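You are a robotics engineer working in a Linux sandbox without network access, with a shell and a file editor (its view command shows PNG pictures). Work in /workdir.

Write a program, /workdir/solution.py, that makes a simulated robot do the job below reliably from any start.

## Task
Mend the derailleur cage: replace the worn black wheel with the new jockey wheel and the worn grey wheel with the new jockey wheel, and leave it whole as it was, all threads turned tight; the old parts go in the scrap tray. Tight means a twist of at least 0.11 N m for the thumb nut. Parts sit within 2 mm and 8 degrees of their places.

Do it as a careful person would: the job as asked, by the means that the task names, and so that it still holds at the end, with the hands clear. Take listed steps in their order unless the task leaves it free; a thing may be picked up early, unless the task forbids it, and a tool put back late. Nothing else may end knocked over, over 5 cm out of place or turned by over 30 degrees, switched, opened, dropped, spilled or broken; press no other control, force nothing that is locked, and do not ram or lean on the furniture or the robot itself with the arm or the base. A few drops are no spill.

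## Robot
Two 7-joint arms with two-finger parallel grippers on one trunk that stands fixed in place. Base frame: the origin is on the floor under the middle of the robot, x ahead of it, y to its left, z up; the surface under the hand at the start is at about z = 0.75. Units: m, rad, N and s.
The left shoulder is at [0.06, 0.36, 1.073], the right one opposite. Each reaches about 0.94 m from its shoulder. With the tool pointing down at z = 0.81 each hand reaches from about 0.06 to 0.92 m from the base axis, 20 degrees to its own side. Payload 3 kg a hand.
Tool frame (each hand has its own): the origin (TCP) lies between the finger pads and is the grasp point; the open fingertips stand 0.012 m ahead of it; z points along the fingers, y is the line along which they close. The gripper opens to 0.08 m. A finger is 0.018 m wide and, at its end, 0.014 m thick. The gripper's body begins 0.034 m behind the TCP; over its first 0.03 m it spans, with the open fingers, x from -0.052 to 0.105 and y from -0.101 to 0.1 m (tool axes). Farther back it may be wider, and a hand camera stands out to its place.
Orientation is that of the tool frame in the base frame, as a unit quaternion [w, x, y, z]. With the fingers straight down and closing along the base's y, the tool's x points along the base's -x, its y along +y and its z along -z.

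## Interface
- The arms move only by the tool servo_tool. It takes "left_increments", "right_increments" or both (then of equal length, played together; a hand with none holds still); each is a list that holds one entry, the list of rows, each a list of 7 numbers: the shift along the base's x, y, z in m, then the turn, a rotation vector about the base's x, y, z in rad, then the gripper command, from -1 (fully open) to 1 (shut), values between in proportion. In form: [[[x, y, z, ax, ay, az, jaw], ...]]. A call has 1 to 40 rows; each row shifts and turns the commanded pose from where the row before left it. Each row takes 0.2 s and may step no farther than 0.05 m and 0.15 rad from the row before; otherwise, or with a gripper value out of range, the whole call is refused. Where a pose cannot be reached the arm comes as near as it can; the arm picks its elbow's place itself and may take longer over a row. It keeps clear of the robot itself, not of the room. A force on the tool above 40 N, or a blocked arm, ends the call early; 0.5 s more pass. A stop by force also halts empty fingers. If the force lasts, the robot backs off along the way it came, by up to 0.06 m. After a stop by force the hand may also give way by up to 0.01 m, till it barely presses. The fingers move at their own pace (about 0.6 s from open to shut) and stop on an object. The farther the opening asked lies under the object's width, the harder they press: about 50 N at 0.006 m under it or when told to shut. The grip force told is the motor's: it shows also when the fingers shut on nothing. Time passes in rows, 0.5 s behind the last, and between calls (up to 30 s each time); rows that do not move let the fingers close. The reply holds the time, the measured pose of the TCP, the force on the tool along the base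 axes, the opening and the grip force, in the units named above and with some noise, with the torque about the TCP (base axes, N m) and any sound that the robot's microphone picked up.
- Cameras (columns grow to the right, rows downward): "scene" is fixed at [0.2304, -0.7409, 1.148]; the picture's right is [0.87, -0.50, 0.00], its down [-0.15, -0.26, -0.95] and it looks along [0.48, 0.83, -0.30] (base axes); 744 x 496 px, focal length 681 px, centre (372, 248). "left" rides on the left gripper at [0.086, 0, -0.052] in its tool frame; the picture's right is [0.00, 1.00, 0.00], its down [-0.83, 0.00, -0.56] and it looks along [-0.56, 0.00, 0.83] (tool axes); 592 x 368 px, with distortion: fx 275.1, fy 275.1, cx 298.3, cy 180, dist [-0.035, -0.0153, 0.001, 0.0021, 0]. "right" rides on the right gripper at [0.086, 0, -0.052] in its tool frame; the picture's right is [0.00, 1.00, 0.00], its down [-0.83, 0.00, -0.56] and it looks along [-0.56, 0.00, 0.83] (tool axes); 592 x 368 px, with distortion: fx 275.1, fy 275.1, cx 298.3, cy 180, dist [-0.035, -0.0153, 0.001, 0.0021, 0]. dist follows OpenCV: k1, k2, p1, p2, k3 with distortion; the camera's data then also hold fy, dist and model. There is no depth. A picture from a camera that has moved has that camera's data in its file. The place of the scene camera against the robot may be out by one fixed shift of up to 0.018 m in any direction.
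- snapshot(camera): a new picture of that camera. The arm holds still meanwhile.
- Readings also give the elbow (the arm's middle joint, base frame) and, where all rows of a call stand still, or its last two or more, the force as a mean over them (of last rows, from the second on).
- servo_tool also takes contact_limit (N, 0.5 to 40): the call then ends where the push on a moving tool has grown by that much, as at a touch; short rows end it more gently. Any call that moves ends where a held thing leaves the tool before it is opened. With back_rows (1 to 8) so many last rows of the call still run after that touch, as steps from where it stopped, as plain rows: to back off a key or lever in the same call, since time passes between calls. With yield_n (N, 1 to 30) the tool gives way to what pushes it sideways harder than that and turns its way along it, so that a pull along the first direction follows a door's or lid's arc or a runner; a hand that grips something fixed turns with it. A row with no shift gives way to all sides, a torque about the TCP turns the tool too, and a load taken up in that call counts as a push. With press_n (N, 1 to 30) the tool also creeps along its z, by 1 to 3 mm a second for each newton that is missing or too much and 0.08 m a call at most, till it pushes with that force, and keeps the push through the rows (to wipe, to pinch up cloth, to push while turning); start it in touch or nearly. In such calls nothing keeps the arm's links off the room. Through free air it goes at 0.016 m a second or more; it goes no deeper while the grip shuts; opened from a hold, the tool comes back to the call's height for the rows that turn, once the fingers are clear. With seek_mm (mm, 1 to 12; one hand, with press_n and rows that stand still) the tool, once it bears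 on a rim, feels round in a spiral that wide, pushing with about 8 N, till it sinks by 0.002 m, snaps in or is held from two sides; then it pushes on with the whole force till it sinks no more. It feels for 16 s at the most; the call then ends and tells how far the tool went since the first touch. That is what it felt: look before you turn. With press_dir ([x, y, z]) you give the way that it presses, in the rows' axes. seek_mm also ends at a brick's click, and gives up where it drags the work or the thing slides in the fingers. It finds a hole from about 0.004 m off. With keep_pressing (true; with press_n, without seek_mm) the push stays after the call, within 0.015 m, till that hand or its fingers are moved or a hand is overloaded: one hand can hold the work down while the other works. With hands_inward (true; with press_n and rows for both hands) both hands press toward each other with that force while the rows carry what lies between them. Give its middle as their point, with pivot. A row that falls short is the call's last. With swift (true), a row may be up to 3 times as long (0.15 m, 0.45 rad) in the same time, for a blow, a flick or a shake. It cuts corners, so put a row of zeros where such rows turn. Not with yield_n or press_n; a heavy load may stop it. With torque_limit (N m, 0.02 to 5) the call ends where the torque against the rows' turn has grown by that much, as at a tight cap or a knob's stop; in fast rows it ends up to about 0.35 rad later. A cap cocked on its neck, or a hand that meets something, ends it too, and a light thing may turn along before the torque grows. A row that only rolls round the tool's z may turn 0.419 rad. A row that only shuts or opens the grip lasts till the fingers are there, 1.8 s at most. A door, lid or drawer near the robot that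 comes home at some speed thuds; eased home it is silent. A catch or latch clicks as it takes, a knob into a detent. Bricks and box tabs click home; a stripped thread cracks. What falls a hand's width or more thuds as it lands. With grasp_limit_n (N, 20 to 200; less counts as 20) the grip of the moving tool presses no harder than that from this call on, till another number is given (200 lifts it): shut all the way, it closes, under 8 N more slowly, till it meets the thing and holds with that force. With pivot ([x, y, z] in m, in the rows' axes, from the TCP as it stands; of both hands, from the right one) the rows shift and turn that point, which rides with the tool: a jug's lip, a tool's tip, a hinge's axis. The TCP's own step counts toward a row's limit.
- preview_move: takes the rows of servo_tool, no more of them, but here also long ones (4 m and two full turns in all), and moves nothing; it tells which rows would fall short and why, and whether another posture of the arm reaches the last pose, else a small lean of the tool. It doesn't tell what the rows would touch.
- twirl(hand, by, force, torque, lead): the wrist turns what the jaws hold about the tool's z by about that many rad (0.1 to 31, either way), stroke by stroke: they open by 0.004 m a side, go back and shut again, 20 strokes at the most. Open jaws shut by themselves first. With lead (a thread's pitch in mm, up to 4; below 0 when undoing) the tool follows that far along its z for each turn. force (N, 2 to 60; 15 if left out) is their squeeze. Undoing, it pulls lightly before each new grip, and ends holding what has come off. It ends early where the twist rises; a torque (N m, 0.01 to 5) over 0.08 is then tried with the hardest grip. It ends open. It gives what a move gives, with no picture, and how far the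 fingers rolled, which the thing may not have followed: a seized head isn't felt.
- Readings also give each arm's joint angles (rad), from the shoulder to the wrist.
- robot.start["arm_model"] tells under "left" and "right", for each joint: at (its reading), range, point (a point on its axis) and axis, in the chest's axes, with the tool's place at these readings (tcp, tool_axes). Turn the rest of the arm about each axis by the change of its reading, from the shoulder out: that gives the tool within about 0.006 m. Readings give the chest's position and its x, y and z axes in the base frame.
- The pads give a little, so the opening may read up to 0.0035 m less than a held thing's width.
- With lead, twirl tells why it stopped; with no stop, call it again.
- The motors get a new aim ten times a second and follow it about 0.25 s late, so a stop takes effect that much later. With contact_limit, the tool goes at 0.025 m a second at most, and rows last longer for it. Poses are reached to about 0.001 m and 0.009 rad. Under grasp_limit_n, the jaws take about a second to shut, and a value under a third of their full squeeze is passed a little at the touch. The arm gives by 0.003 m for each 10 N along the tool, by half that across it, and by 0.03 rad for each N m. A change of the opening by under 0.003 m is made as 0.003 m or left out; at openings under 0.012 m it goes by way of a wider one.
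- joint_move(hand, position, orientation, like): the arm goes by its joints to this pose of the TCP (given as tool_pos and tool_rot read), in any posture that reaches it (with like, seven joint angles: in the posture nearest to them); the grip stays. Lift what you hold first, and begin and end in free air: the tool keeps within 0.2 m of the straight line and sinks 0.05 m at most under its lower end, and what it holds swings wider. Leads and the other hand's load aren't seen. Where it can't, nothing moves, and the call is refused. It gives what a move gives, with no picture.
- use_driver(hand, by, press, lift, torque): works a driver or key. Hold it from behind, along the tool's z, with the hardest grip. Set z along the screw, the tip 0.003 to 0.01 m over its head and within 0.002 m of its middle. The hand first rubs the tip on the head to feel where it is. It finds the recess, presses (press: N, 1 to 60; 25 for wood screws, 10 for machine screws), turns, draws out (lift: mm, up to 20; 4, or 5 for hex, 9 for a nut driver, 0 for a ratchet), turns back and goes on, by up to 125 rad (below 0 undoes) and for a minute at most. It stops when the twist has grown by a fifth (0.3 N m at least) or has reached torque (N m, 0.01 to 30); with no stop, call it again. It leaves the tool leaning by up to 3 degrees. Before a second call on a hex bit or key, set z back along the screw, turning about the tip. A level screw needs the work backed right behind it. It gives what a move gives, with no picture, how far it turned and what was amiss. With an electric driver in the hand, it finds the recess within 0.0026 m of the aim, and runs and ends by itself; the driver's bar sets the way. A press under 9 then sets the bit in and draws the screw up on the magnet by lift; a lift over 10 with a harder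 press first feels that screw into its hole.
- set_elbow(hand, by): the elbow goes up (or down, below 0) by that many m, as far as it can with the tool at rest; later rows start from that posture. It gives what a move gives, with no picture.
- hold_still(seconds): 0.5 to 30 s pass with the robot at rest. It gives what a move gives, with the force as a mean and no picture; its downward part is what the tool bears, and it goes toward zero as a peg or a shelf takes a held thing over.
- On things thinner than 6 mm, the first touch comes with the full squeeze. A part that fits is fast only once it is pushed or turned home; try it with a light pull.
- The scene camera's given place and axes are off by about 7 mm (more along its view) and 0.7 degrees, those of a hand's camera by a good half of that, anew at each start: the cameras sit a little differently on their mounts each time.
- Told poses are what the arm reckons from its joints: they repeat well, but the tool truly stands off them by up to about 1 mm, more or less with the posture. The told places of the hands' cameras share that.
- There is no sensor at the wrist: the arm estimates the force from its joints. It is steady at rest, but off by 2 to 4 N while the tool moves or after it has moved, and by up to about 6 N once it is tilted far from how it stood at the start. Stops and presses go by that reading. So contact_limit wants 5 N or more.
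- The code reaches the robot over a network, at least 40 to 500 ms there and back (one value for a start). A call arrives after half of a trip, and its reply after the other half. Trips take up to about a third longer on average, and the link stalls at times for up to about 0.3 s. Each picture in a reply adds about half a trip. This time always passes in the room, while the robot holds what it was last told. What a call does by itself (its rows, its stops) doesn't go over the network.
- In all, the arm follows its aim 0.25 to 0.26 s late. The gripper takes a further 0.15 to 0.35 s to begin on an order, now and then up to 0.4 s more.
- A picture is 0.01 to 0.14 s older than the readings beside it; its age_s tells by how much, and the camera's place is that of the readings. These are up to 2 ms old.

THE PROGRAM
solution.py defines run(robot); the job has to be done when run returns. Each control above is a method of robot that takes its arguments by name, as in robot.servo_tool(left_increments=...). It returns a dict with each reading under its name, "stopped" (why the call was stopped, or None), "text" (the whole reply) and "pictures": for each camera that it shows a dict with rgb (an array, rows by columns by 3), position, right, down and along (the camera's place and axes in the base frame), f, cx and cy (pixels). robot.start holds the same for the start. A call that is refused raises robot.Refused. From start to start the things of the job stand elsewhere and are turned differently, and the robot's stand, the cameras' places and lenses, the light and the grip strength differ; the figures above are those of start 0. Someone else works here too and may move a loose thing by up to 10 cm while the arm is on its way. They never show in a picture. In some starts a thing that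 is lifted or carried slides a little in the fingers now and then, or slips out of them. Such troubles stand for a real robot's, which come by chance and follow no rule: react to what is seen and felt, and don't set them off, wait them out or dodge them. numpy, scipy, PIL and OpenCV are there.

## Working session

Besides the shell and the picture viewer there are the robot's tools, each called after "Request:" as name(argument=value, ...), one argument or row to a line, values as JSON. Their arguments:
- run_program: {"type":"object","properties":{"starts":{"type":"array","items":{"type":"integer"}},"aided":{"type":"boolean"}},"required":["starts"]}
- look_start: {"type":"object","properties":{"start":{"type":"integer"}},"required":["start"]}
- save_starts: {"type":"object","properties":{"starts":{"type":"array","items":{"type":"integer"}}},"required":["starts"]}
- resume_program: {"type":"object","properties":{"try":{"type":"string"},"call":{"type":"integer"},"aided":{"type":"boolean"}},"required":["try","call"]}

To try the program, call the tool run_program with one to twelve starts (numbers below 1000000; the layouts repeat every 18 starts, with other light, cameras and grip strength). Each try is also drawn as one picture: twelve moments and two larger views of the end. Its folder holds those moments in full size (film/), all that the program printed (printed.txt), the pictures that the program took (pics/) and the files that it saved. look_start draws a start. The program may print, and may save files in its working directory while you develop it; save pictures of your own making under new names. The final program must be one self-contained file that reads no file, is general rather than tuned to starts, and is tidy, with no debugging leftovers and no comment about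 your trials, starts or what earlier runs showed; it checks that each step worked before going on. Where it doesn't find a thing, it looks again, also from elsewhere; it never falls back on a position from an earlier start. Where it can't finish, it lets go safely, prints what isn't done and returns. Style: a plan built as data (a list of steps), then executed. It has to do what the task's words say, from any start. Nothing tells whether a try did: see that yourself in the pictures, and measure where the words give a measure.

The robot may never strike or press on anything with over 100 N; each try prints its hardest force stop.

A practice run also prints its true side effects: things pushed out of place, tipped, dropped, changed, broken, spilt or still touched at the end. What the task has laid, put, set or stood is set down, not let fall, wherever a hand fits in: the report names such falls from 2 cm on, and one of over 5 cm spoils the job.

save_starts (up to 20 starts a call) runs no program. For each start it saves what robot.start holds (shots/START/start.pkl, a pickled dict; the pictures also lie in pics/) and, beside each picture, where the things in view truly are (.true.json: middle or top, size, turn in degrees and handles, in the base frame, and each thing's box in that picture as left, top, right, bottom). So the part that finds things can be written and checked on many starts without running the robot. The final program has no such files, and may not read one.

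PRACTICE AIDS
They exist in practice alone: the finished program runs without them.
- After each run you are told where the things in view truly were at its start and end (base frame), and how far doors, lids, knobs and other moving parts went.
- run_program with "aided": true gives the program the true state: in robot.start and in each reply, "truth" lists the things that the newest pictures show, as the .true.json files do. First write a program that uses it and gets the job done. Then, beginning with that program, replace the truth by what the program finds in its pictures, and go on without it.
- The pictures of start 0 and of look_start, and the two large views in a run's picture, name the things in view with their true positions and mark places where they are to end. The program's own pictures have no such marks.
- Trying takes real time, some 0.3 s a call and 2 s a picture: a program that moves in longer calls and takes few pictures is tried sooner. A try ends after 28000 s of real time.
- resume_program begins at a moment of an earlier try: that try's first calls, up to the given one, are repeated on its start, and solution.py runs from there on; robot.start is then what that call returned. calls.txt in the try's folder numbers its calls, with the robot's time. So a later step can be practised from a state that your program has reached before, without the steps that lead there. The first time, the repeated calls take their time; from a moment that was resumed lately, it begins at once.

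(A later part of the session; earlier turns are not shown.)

View /workdir/tmp/sc0.png

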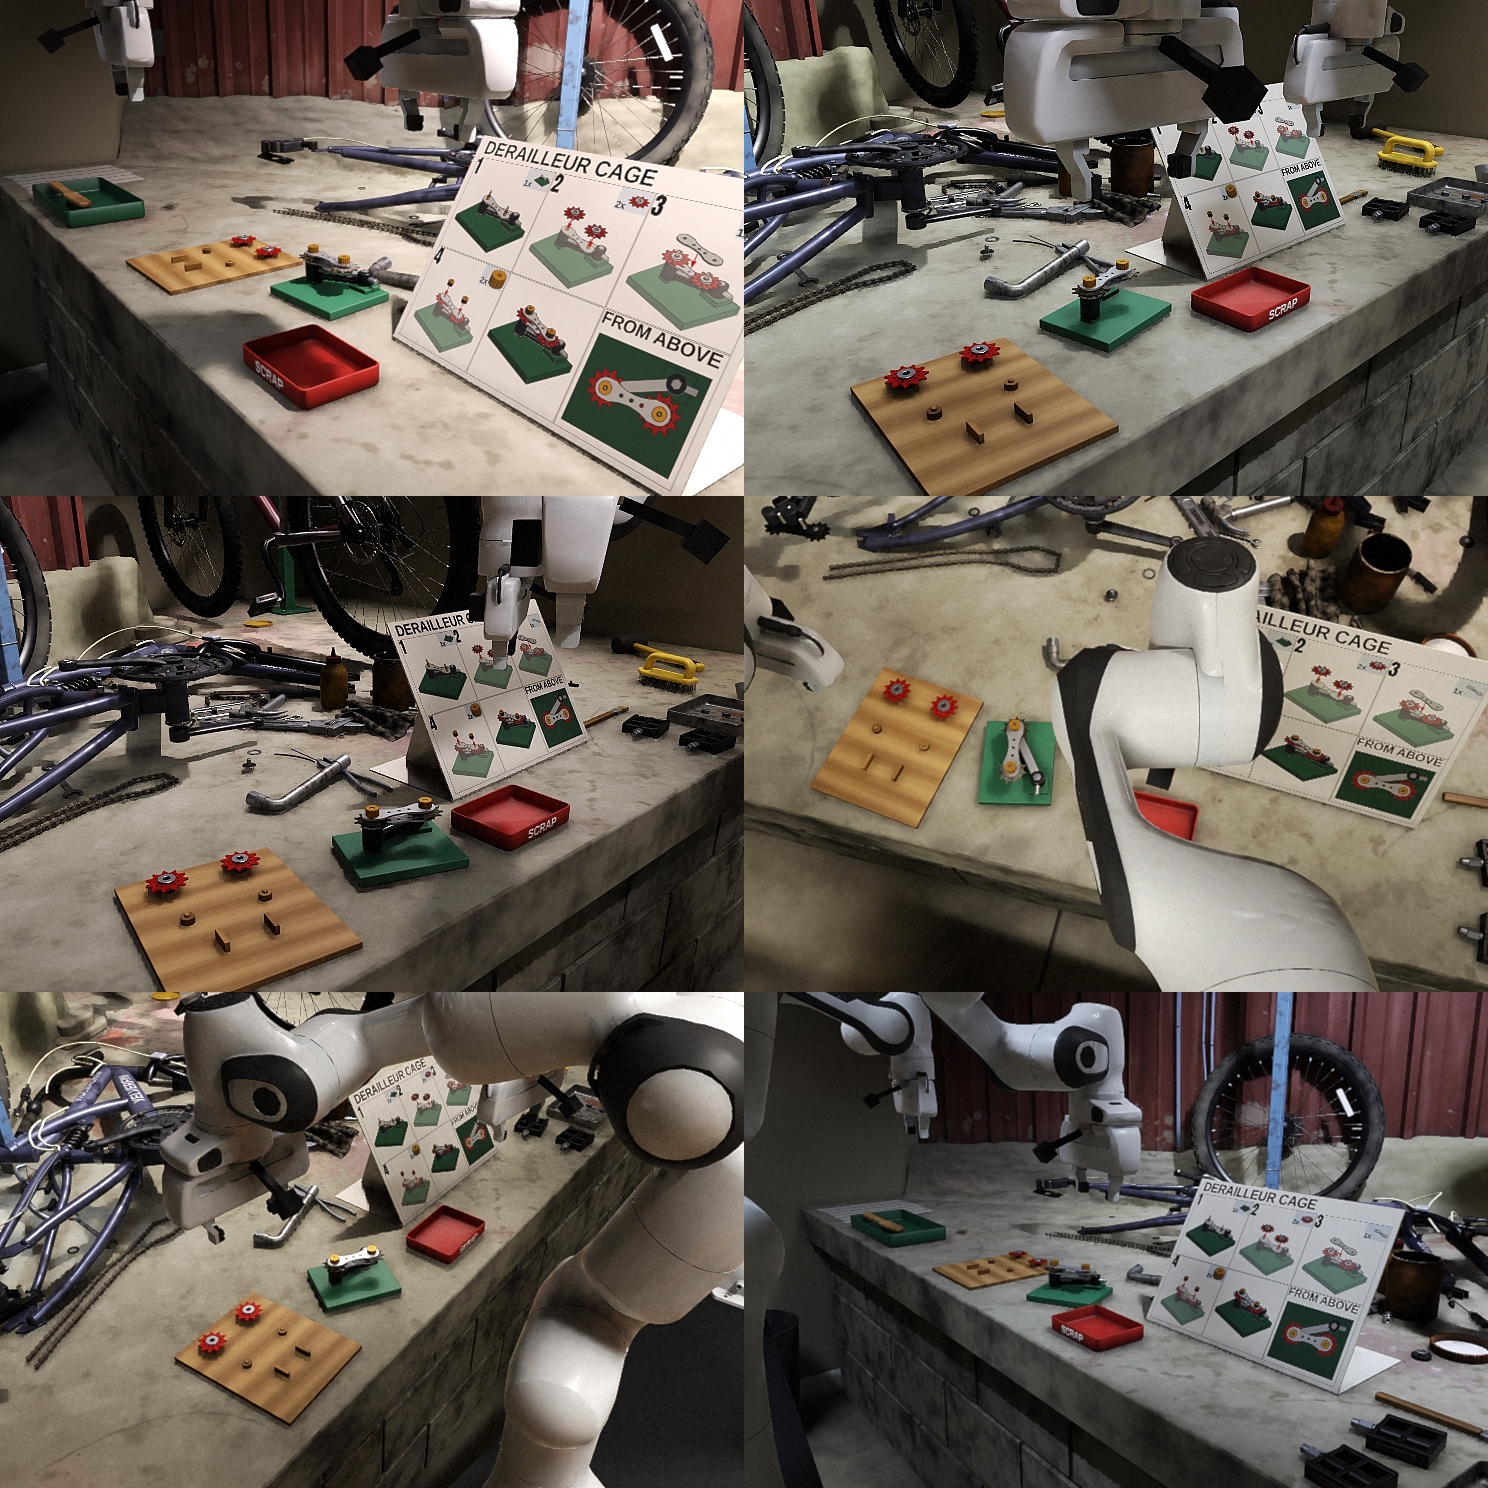

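View /workdir/tmp/sc1.png

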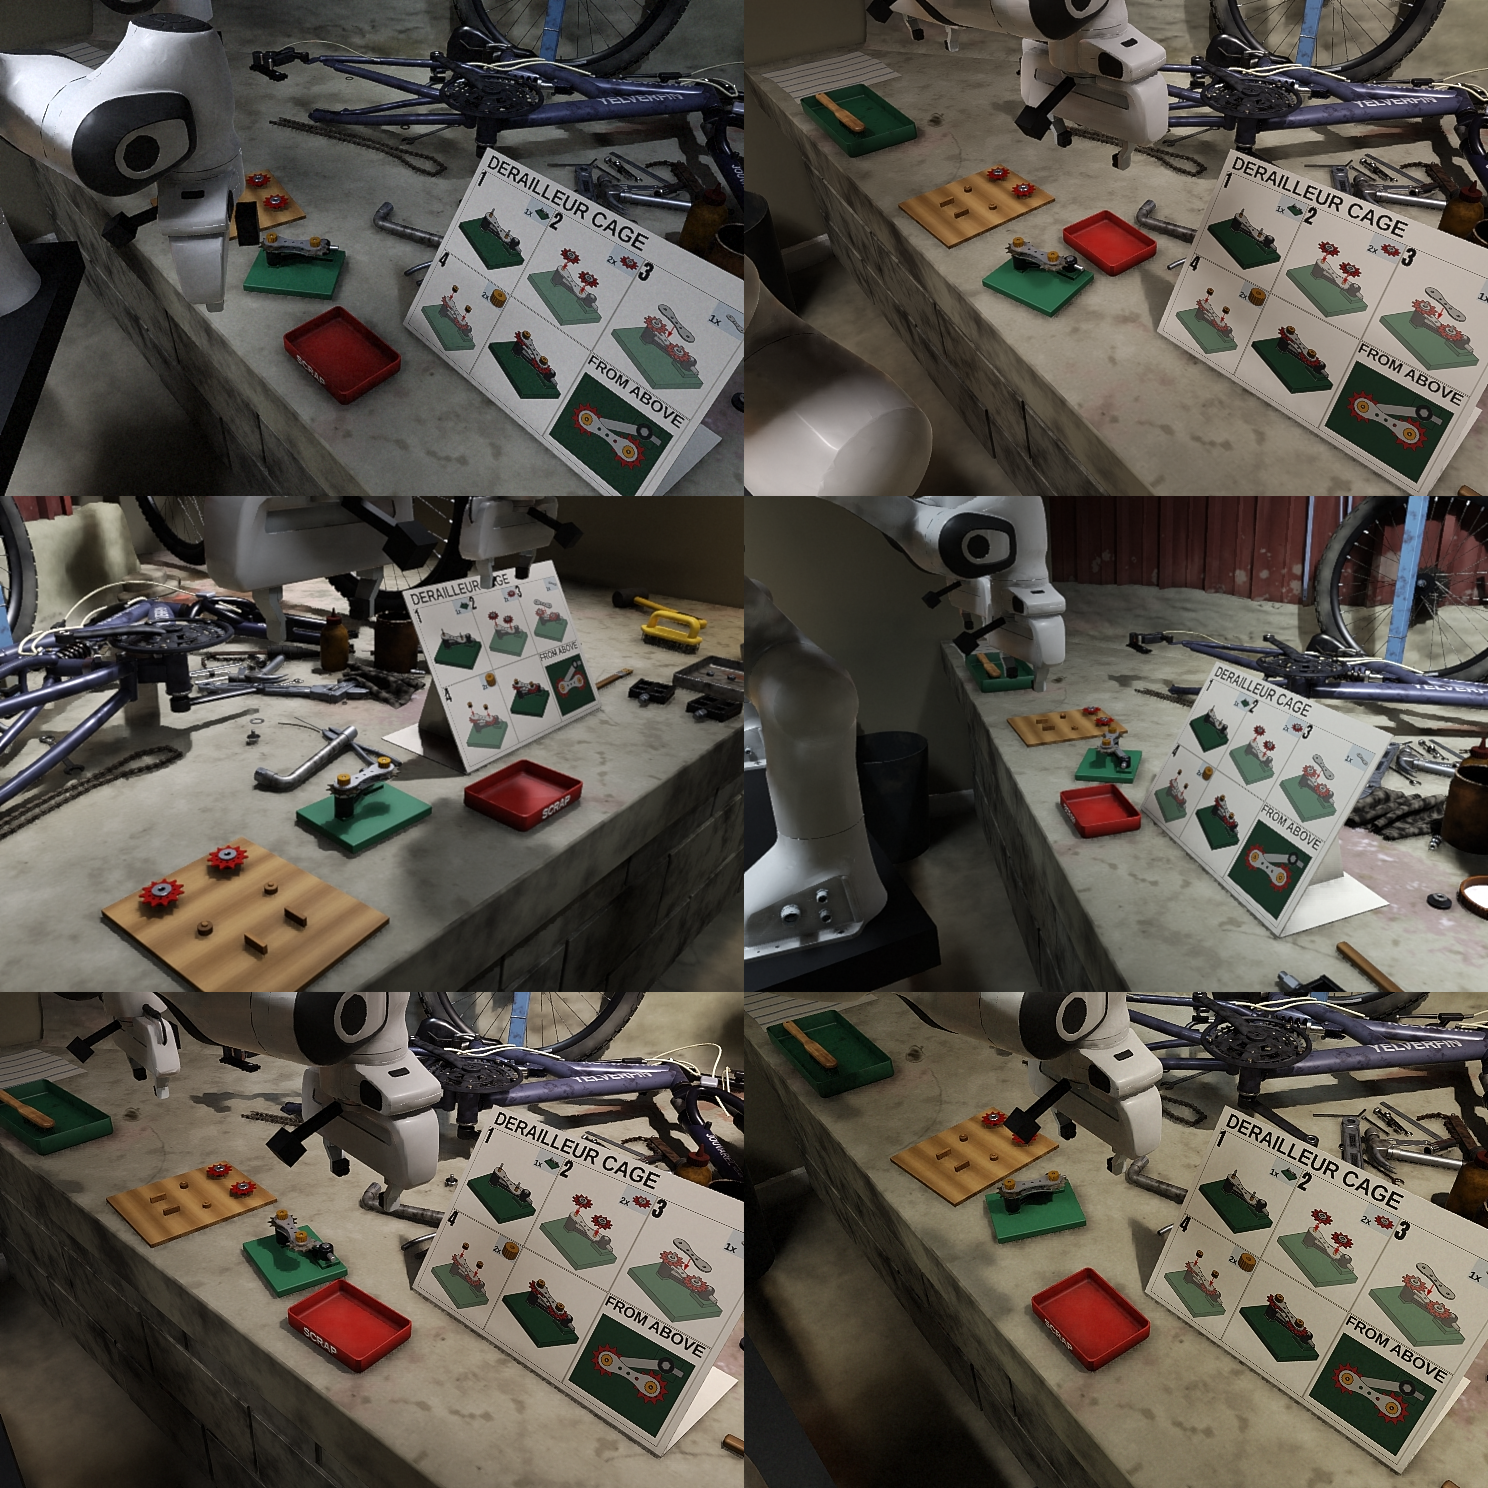

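View /workdir/tmp/sc2.png

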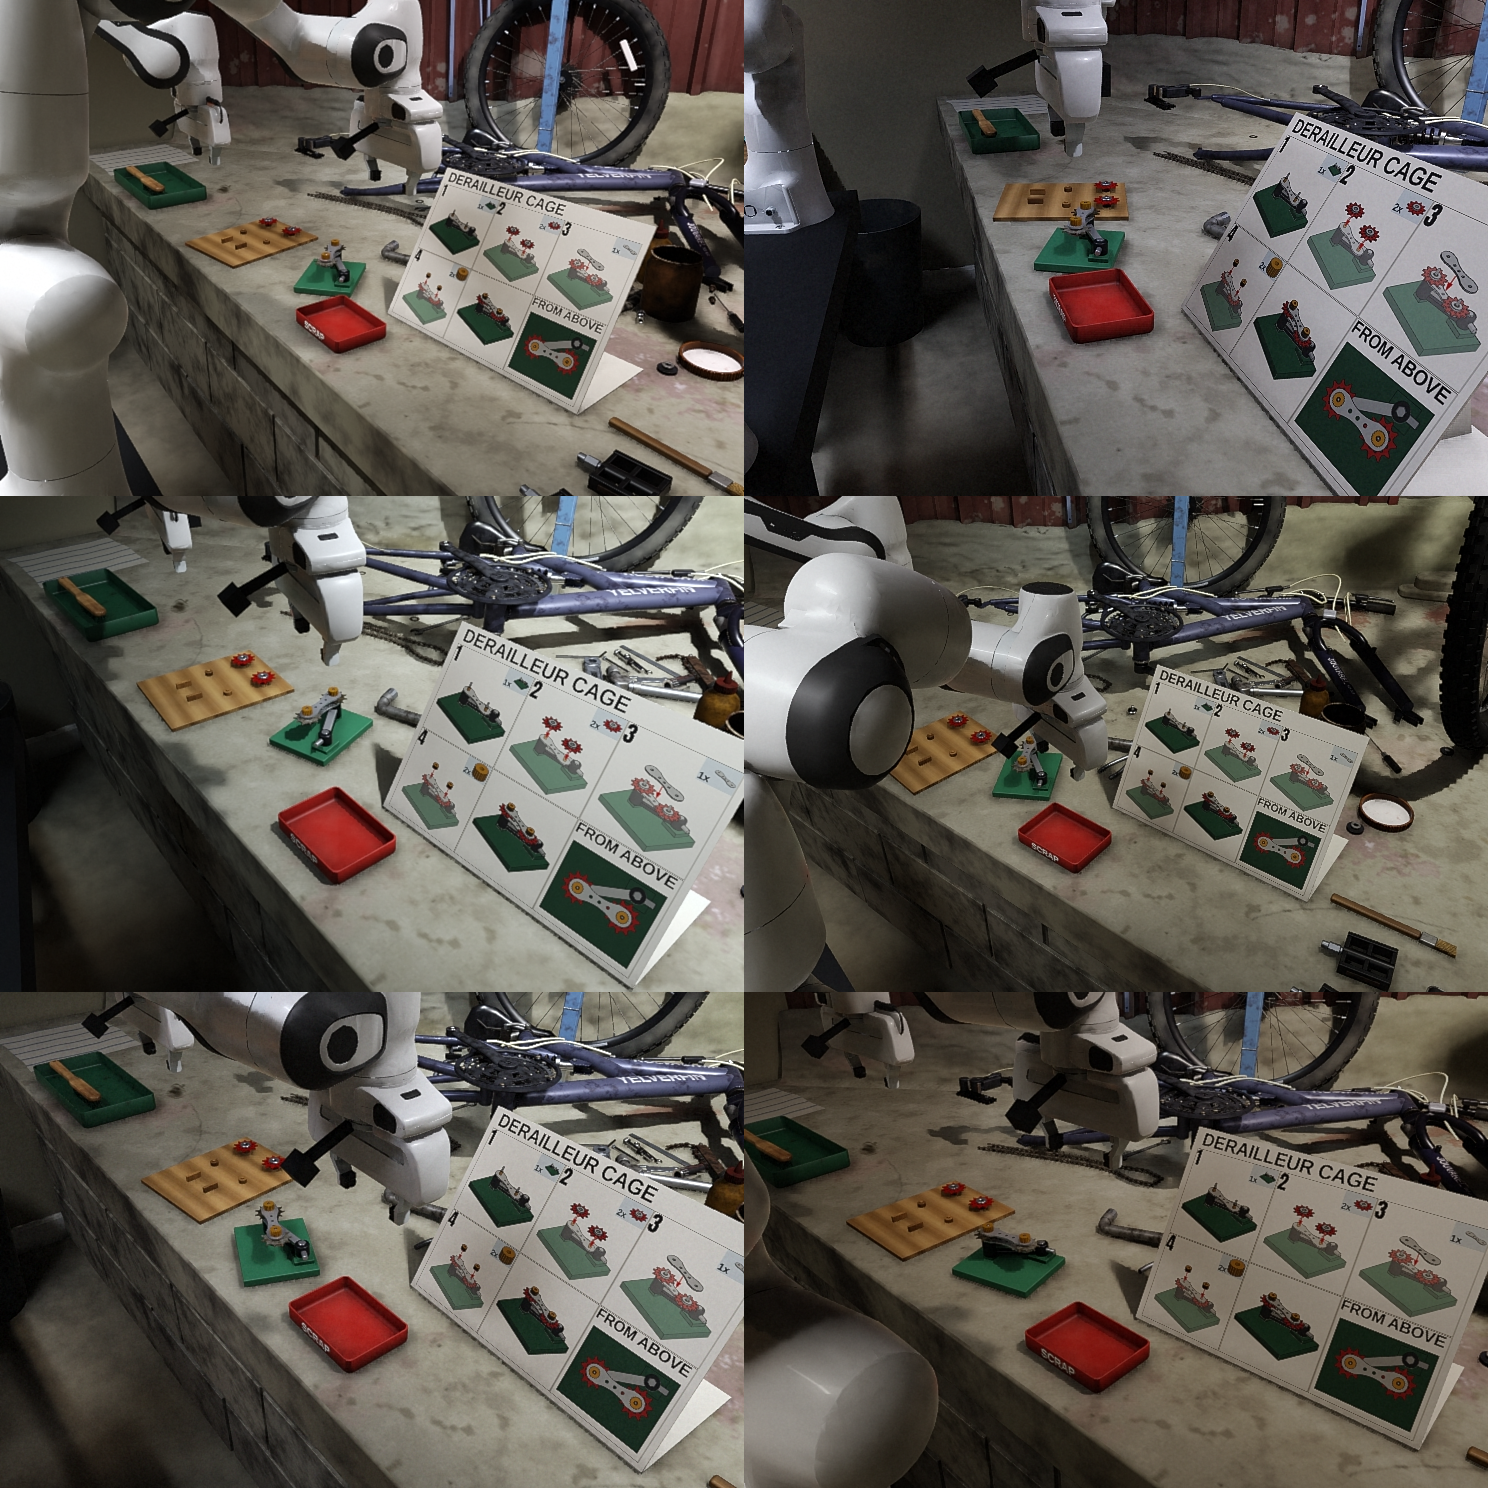

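View /workdir/tmp/left0.png

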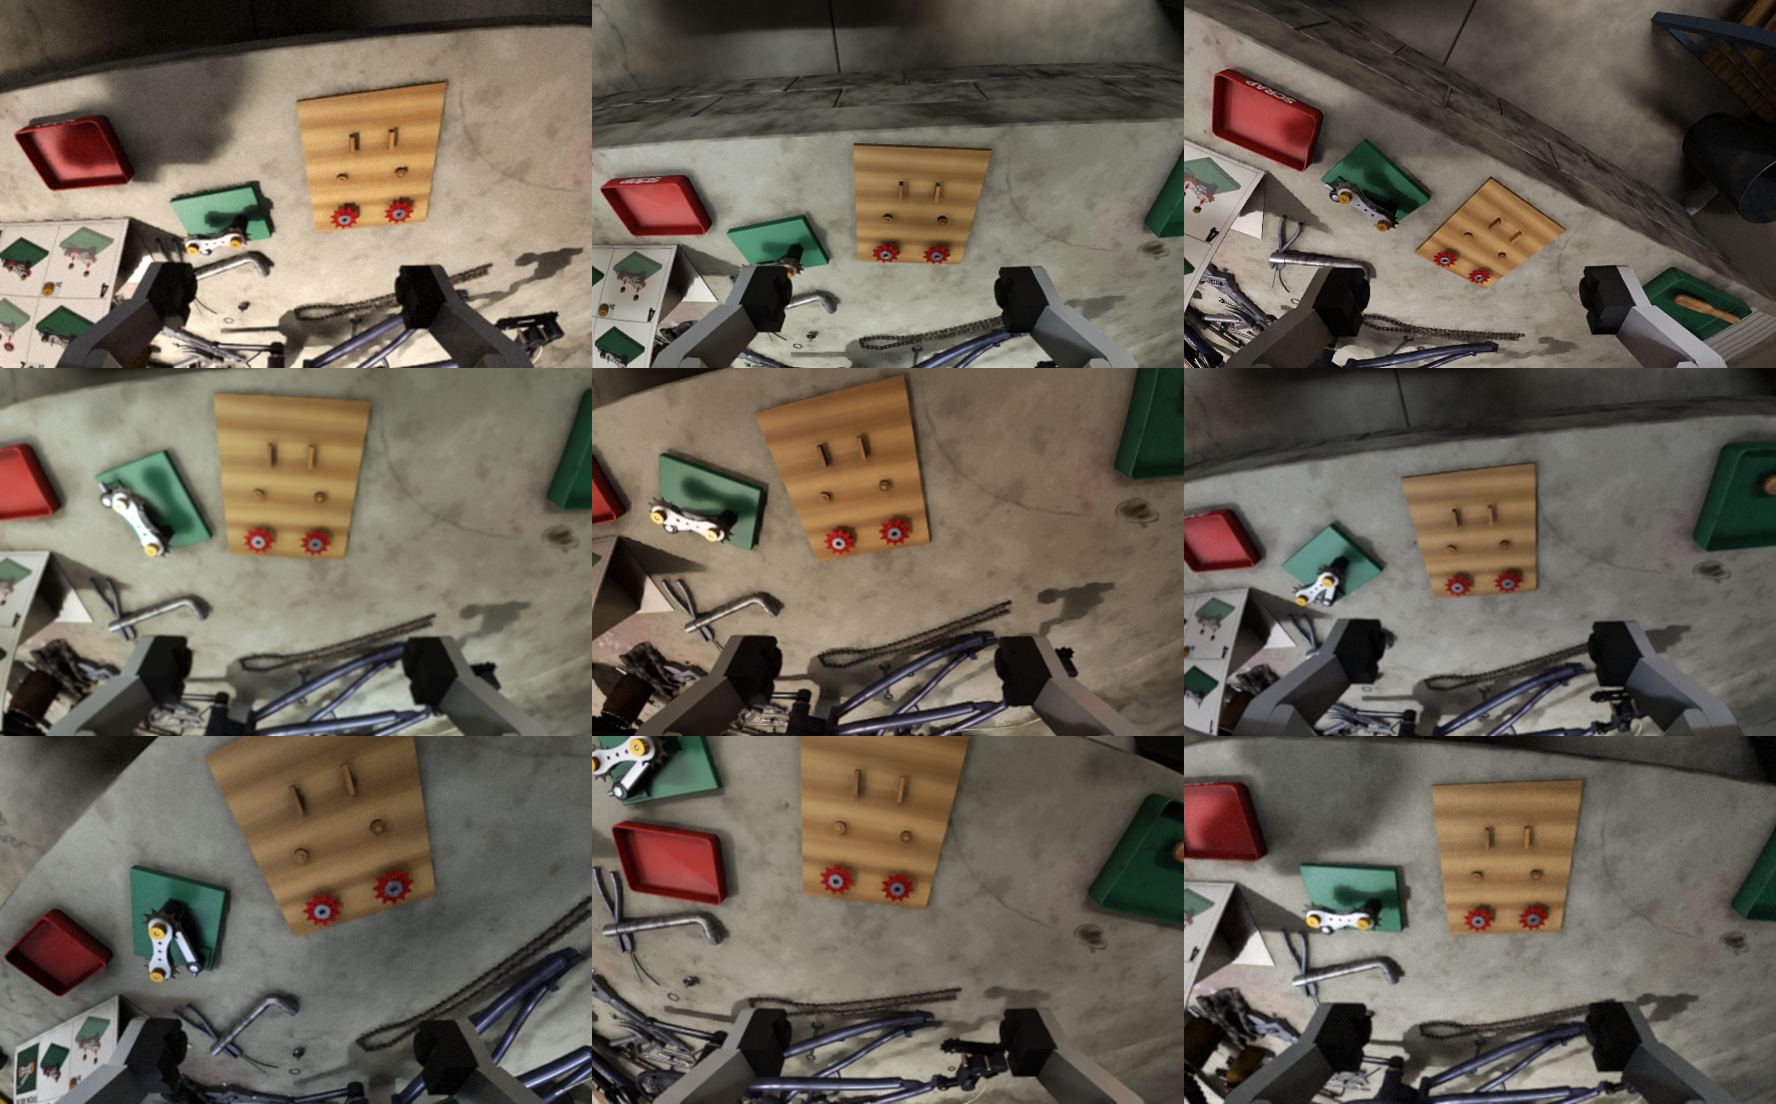

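```bash
cd /workdir && cat > solution.py <<'EOF'
import numpy as np, time, os, pickle
from scipy.spatial.transform import Rotation as Rot

def quat_R(q): return Rot.from_quat([q[1],q[2],q[3],q[0]]).as_matrix()
DOWN=np.diag([-1.,1,-1])
def Rz(a): return Rot.from_rotvec([0,0,a]).as_matrix()
def run(robot):
    print(os.getcwd(), os.listdir('.'), [m for m in dir(robot) if not m.startswith('_')])
    st=robot.start
    T={}
    for t in st['truth']: T.setdefault(t['name'],[]).append(t)
    print(st['truth'])
    S={'r':st}
    log=[]
    def move(p,R,jaw=-1,hand='left'):
        r=S['r']; p0=np.array(r[hand+'_tool_pos']); R0=quat_R(r[hand+'_tool_rot'])
        d=np.array(p)-p0; w=Rot.from_matrix(R@R0.T).as_rotvec()
        n=int(max(1,np.ceil(np.linalg.norm(d)/0.03),np.ceil(np.linalg.norm(w)/0.12)))
        rows=[[*map(float,d/n),*map(float,w/n),jaw]]*n
        t=time.time()
        S['r']=robot.servo_tool(**{hand+'_increments':[rows]})
        r=S['r']
        print('move',np.round(p,4),'->',r[hand+'_tool_pos'],r[hand+'_tool_rot'],r['stopped'],r['time_s'],list(r.get('pictures',{})),round(time.time()-t,2))
    def snap(c='left'):
        t=time.time()
        r=robot.snapshot(camera=c); print('snap',round(time.time()-t,2), list(r.keys()))
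        log.append(r)
        return r
    c=np.array(T['cage plate'][0]['centre'])
    move(c+[0,0,0.12],DOWN)
    print(S['r']['text'])
    r=snap(); print(r['text'])
    move(c+[0,0,0.06],DOWN); snap()
    move(c+[0.03,0,0.035],DOWN); snap()
    move(c+[0.06,0,0.035],DOWN); snap()
    move(c+[0.0,0,0.06],DOWN@Rz(0.8)); snap()
    move(c+[0.0,0,0.06],DOWN@Rz(-0.8)); snap()
    move(c+[0.0,0,0.06],DOWN@Rz(-1.6)); snap()
    b=np.array(T['jockey wheel board'][0]['centre'])
    move(b+[0.05,0,0.12],DOWN); snap()
    move(b+[0.09,0,0.05],DOWN); snap()
    move(b+[0.02,0,0.05],DOWN); snap()
    move(b+[0.02,0,0.05],DOWN,jaw=0.5); snap()
    move(b+[0.02,0,0.05],DOWN,jaw=1); snap()
    r=robot.preview_move(left_increments=[[[0.4,0,0,0,0,0,-1]]]); print(r)
    pickle.dump(log,open('log.pkl','wb'))
EOF
```

```text
(no output)
```

Request:
run_program(
  starts=[0],
  aided=true,
)

```text
start 0: the program ran to its end; ended at 28 s after 25 calls; force stops 0; side effects: none; picture: runs/002_start0/film.png
truly, at the start (base frame, m): rear derailleur middle [0.669, 0.159, 0.789], turned -77.0 degrees; new jockey wheel middle [0.641, 0.465, 0.771], turned -81.0 degrees; new jockey wheel middle [0.654, 0.374, 0.771], turned -81.0 degrees; cage plate middle [0.669, 0.159, 0.817], turned -77.0 degrees; thumb nut middle [0.661, 0.195, 0.823], turned -77.0 degrees; thumb nut middle [0.677, 0.123, 0.823], turned -77.0 degrees; worn black wheel middle [0.661, 0.194, 0.81], turned -77.0 degrees; worn grey wheel middle [0.678, 0.122, 0.81], turned -77.0 degrees; scrap tray top [0.536, -0.055, 0.754], turned -83.0 degrees; derailleur leaflet middle [0.788, -0.223, 0.883], turned -86.0 degrees; scrap tray middle [0.536, -0.055, 0.764], turned -83.0 degrees; jockey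 wheel board middle [0.563, 0.408, 0.76], turned -81.0 degrees; pliers middle [0.823, 0.035, 0.755], turned -83.0 degrees; pliers handle middle [0.831, 0.039, 0.755], turned to -0.0 degrees (shut -6.0, open 32.0); box spanner middle [0.825, 0.132, 0.767], turned -66.0 degrees
truly, at the end (base frame, m): rear derailleur middle [0.669, 0.159, 0.789], turned -77.0 degrees; new jockey wheel middle [0.641, 0.465, 0.771], turned -81.0 degrees; new jockey wheel middle [0.654, 0.374, 0.771], turned -81.0 degrees; cage plate middle [0.669, 0.159, 0.817], turned -77.0 degrees; thumb nut middle [0.661, 0.195, 0.823], turned -77.0 degrees; thumb nut middle [0.677, 0.123, 0.823], turned -77.0 degrees; worn black wheel middle [0.661, 0.194, 0.81], turned -77.0 degrees; worn grey wheel middle [0.678, 0.122, 0.81], turned -77.0 degrees; scrap tray top [0.536, -0.055, 0.754], turned -83.0 degrees; jockey wheel board middle [0.563, 0.408, 0.76], turned -81.0 degrees; derailleur leaflet middle [0.788, -0.223, 0.883], turned -86.0 degrees; scrap tray middle [0.536, -0.055, 0.764], turned -83.0 degrees; fourth length of chain middle [0.89, 0.55, 0.754], turned to 0.0 degrees (shut -100.0, open 100.0); third length of chain middle [0.865, 0.594, 0.754], turned to -0.0 degrees (shut -100.0, open 100.0); box spanner middle [0.825, 0.132, 0.767], turned -66.0 degrees; fifth length of chain middle [0.913, 0.505, 0.754], turned to -0.0 degrees (shut -100.0, open 100.0)
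truly, parts that move: pliers handle turns from -6 (shut) to 32 (open) degrees: -0 at the start, -0 to -0 on the way, -0 at the end; fourth length of chain turns from -100 (shut) to 100 (open) degrees: 0 at the start, 0 to 0 on the way, 0 at the end; third length of chain turns from -100 (shut) to 100 (open) degrees: -0 at the start, -0 to -0 on the way, -0 at the end; fifth length of chain turns from -100 (shut) to 100 (open) degrees: -0 at the start, -0 to -0 on the way, -0 at the end; sixth length of chain turns from -100 (shut) to 100 (open) degrees: -0 at the start, -0 to -0 on the way, -0 at the end; second length of chain turns from -100 (shut) to 100 (open) degrees: -0 at the start, -0 to -0 on the way, -0 at the end
ort by 0.119 m and 0.0 rad; no clear posture reaches the last pose from here)', 'truth': [{'name': 'rear derailleur', 'centre': [0.669, 0.159, 0.789], 'size': [0.15, 0.12, 0.078], 'yaw': -77.0, 'tilt': 0, 'foot_top_z': [0.75, 0.827]}, {'name': 'new jockey wheel', 'centre': [0.641, 0.465, 0.771], 'size': [0.049, 0.049, 0.009], 'yaw': -81.0, 'tilt': 0, 'foot_top_z': [0.767, 0.776]}, {'name': 'new jockey wheel', 'centre': [0.654, 0.374, 0.771], 'size': [0.049, 0.049, 0.009], 'yaw': -81.0, 'tilt': 0, 'foot_top_z': [0.767, 0.776]}, {'name': 'cage plate', 'centre': [0.669, 0.159, 0.817], 'size': [0.101, 0.027, 0.002], 'yaw': -77.0, 'tilt': 0, 'foot_top_z': [0.815, 0.818]}, {'name': 'thumb nut', 'centre': [0.661, 0.195, 0.823], 'size': [0.018, 0.018, 0.01], 'yaw': -77.0, 'tilt': 0, 'foot_top_z': [0.818, 0.828]}, {'name': 'thumb nut', 'centre': [0.677, 0.123, 0.823], 'size': [0.018, 0.018, 0.01], 'yaw': -77.0, 'tilt': 0, 'foot_top_z': [0.818, 0.828]}, {'name': 'worn black wheel', 'centre': [0.661, 0.194, 0.81], 'size': [0.048, 0.048, 0.009], 'yaw': -77.0, 'tilt':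 0, 'foot_top_z': [0.806, 0.815]}, {'name': 'worn grey wheel', 'centre': [0.678, 0.122, 0.81], 'size': [0.048, 0.048, 0.009], 'yaw': -77.0, 'tilt': 0, 'foot_top_z': [0.806, 0.815]}, {'name': 'scrap tray', 'top': [0.536, -0.055, 0.754], 'size': [0.142, 0.102], 'yaw': -83.0}, {'name': 'jockey wheel board', 'centre': [0.563, 0.408, 0.76], 'size': [0.2, 0.25, 0.021], 'yaw': -81.0, 'tilt': 0, 'foot_top_z': [0.75, 0.771]}, {'name': 'derailleur leaflet', 'centre': [0.788, -0.223, 0.883], 'size': [0.42, 0.193, 0.265], 'yaw': -86.0, 'tilt': 0, 'foot_top_z': [0.75, 1.015]}, {'name': 'scrap tray', 'centre': [0.536, -0.055, 0.764], 'size': [0.15, 0.11, 0.028], 'yaw': -83.0, 'tilt': 0, 'foot_top_z': [0.75, 0.778]}, {'name': 'fourth length of chain', 'centre': [0.89, 0.55, 0.754], 'moves': 'turns', 'axis': [0.0, 0.0, 1.0], 'pivot': [0.878, 0.572, 0.754], 'now': 0.0, 'shut_open': [-100.0, 100.0]}, {'name': 'third length of chain', 'centre': [0.865, 0.594, 0.754], 'moves': 'turns', 'axis': [0.0, 0.0, 1.0], 'pivot': [0.853, 0.617, 0.754], 'now': -0.0, 'shut_open': [-100.0, 100.0]}, {'name': 'box spanner', 'centre': [0.825, 0.132, 0.767], 'size': [0.209, 0.024, 0.064], 'yaw': -66.0, 'tilt': 97, 'foot_top_z': [0.745, 0.79]}, {'name': 'fifth length of chain', 'centre': [0.913, 0.505, 0.754], 'moves': 'turns', 'axis': [0.0, 0.0, 1.0], 'pivot': [0.901, 0.527, 0.754], 'now': -0.0, 'shut_open': [-100.0, 100.0]}], 'pictures': {}}
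```

```bash
cd /workdir && ls runs/002_start0 runs/002_start0/pics && cut -c1-400 runs/002_start0/printed.txt; cat runs/002_start0/calls.txt | head
```

```text
runs/002_start0:
calls.txt
film
film.png
log.pkl
pics
printed.txt
solution.py

runs/002_start0/pics:
000_left.json
000_left.png
000_right.json
000_right.png
000_scene.json
000_scene.png
002_left.json
002_left.png
004_left.json
004_left.png
007_left.json
007_left.png
009_left.json
009_left.png
011_left.json
011_left.png
014_left.json
014_left.png
016_left.json
016_left.png
019_left.json
019_left.png
021_left.json
021_left.png
023_left.json
023_left.png
025_left.json
025_left.png
028_left.json
028_left.png
/workdir/runs/002_start0 ['.link', 'solution.py', 'printed.txt', 'pics'] ['Refused', 'start']
[{'name': 'rear derailleur', 'centre': [0.669, 0.159, 0.789], 'size': [0.15, 0.12, 0.078], 'yaw': -77.0, 'tilt': 0, 'foot_top_z': [0.75, 0.827]}, {'name': 'new jockey wheel', 'centre': [0.641, 0.465, 0.771], 'size': [0.049, 0.049, 0.009], 'yaw': -81.0, 'tilt': 0, 'foot_top_z': [0.767, 0.776]}, {'name': 'new jockey wheel', 'centre': [0.654, 0.374, 0.771], 'size': [0.049, 0.049, 0.009], 'yaw': -81.0
move [0.669 0.159 0.937] -> [0.6687, 0.1585, 0.9372] [-0.001, 0.001, 1.0, 0.001] None 2.8 [] 4.02
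time_s: 2.8
left_tool_pos: [0.6687, 0.1585, 0.9372]
left_tool_rot: [-0.001, 0.001, 1.0, 0.001]
left_force: [-1.2, -0.1, 0.9]
left_wrist_torque: [-0.2, -0.09, -0.08]
left_gripper_width: 0.0799
left_finger_force: 0.0
left_joint angles: [0.164, 0.433, 0.171, 1.838, -0.093, 0.883, 0.377]
left_elbow: [0.2611, 0.3119, 1.326]
right_tool_pos: [0.6607, -0.1317, 1.0529]
right_tool_rot: [0.001, 0.0, 1.0, 0.0]
right_force: [-0.6, -0.2, 0.3]
right_wrist_torque: [-0.01, -0.04, 0.08]
right_gripper_width: 0.0799
right_finger_force: 0.0
right_joint angles: [0.288, 0.302, 0.086, 1.714, -0.03, 1.126, 0.382]
right_elbow: [0.2232, -0.3041, 1.35]
left joints allow a turn about the tool's z of: [4.538, -1.92]
chest position: [-0.0, -0.0002, 1.0731]
chest axes: [[1.0, 0.0, 0.0001], [0.0, 1.0, 0.0], [-0.0001, 0.0, 1.0]]
snap 0.85 ['stopped', 'text', 'taken', 'truth', 'pictures']
taken
move [0.669 0.159 0.877] -> [0.6683, 0.1597, 0.8767] [0.0, 0.001, 1.0, 0.0] None 4.5 [] 1.8
snap 0.78 ['stopped', 'text', 'taken', 'truth', 'pictures']
move [0.699 0.159 0.852] -> [0.6994, 0.1587, 0.8518] [-0.001, -0.004, 1.0, 0.0] None 6.0 [] 1.63
snap 0.96 ['stopped', 'text', 'taken', 'truth', 'pictures']
move [0.729 0.159 0.852] -> [0.7288, 0.1592, 0.8522] [-0.001, 0.001, 1.0, 0.0] None 7.3 [] 1.46
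snap 0.7 ['stopped', 'text', 'taken', 'truth', 'pictures']
move [0.669 0.159 0.877] -> [0.6697, 0.1588, 0.8764] [0.005, 0.391, 0.92, -0.002] None 9.8 [] 2.79
snap 0.69 ['stopped', 'text', 'taken', 'truth', 'pictures']
move [0.669 0.159 0.877] -> [0.6697, 0.1586, 0.8764] [-0.001, -0.391, 0.92, -0.002] None 13.7 [] 4.09
snap 0.75 ['stopped', 'text', 'taken', 'truth', 'pictures']
move [0.669 0.159 0.877] -> [0.6691, 0.1596, 0.8769] [0.003, 0.718, -0.696, 0.0] None 16.2 [] 1.93
snap 0.9 ['stopped', 'text', 'taken', 'truth', 'pictures']
move [0.613 0.408 0.88 ] -> [0.6129, 0.4071, 0.8798] [0.003, 0.004, 1.0, -0.003] None 20.1 [] 3.32
snap 0.76 ['stopped', 'text', 'taken', 'truth', 'pictures']
move [0.653 0.408 0.81 ] -> [0.6535, 0.4085, 0.8103] [-0.001, -0.002, 1.0, 0.002] None 21.8 [] 1.74
snap 0.71 ['stopped', 'text', 'taken', 'truth', 'pictures']
move [0.583 0.408 0.81 ] -> [0.5821, 0.4074, 0.8094] [0.002, -0.002, 1.0, 0.002] None 23.4 [] 1.56
snap 0.59 ['stopped', 'text', 'taken', 'truth', 'pictures']
move [0.583 0.408 0.81 ] -> [0.583, 0.408, 0.8104] [-0.003, 0.003, 1.0, -0.003] None 25.1 [] 2.03
snap 0.79 ['stopped', 'text', 'taken', 'truth', 'pictures']
move [0.583 0.408 0.81 ] -> [0.583, 0.4082, 0.8095] [0.0, -0.001, 1.0, 0.001] None 26.9 [] 1.78
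snap 0.61 ['stopped', 'text', 'taken', 'truth', 'pictures']
{'stopped': None, 'text': 'left hand would fall short: row 1 (row 1: the arm is stretched; short by 0.119 m and 0.0 rad; no clear posture reaches the last pose from here)', 'left hand would fall short': 'row 1 (row 1: the arm is stretched; short by 0.119 m and 0.0 rad; no clear posture reaches the last pose from here)', 'truth': [{'name': 'rear derailleur', 'centre': [0.669, 0.159, 0.789], 'size':
1 2.8 s servo_tool
2 3.0 s snapshot
3 4.5 s servo_tool
4 4.7 s snapshot
5 6.0 s servo_tool
6 6.3 s snapshot
7 7.3 s servo_tool
8 7.6 s snapshot
9 9.8 s servo_tool
10 10.1 s snapshot
```

```bash
cd /workdir && cat > mont.py <<'EOF'
import sys,cv2,numpy as np,glob
def mont(files,out,cols=3,scale=1.0,crop=None,label=True):
    ims=[]
    for f in files:
        im=cv2.imread(f) if isinstance(f,str) else f
        if crop: im=im[crop[1]:crop[3],crop[0]:crop[2]]
        im=cv2.resize(im,None,fx=scale,fy=scale,interpolation=cv2.INTER_CUBIC)
        if label and isinstance(f,str): cv2.putText(im,'/'.join(f.split('/')[-3::2])[:-4],(4,14),0,0.45,(255,255,0),1)
        ims.append(im)
    h=max(i.shape[0] for i in ims); w=max(i.shape[1] for i in ims)
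    ims=[cv2.copyMakeBorder(i,0,h-i.shape[0],0,w-i.shape[1],0) for i in ims]
    while len(ims)%cols: ims.append(np.zeros_like(ims[0]))
    cv2.imwrite(out,np.vstack([np.hstack(ims[i:i+cols]) for i in range(0,len(ims),cols)]))
if __name__=='__main__':
    mont(sys.argv[4:],sys.argv[1],int(sys.argv[2]),float(sys.argv[3]))
EOF
P=runs/002_start0/pics; python3 mont.py tmp/a.png 2 1.5 $P/004_left.png $P/007_left.png $P/009_left.png $P/011_left.png $P/014_left.png $P/016_left.png;  python3 mont.py tmp/b.png 2 1.5 $P/019_left.png $P/021_left.png $P/023_left.png $P/028_left.png
```

```text
(no output)
```

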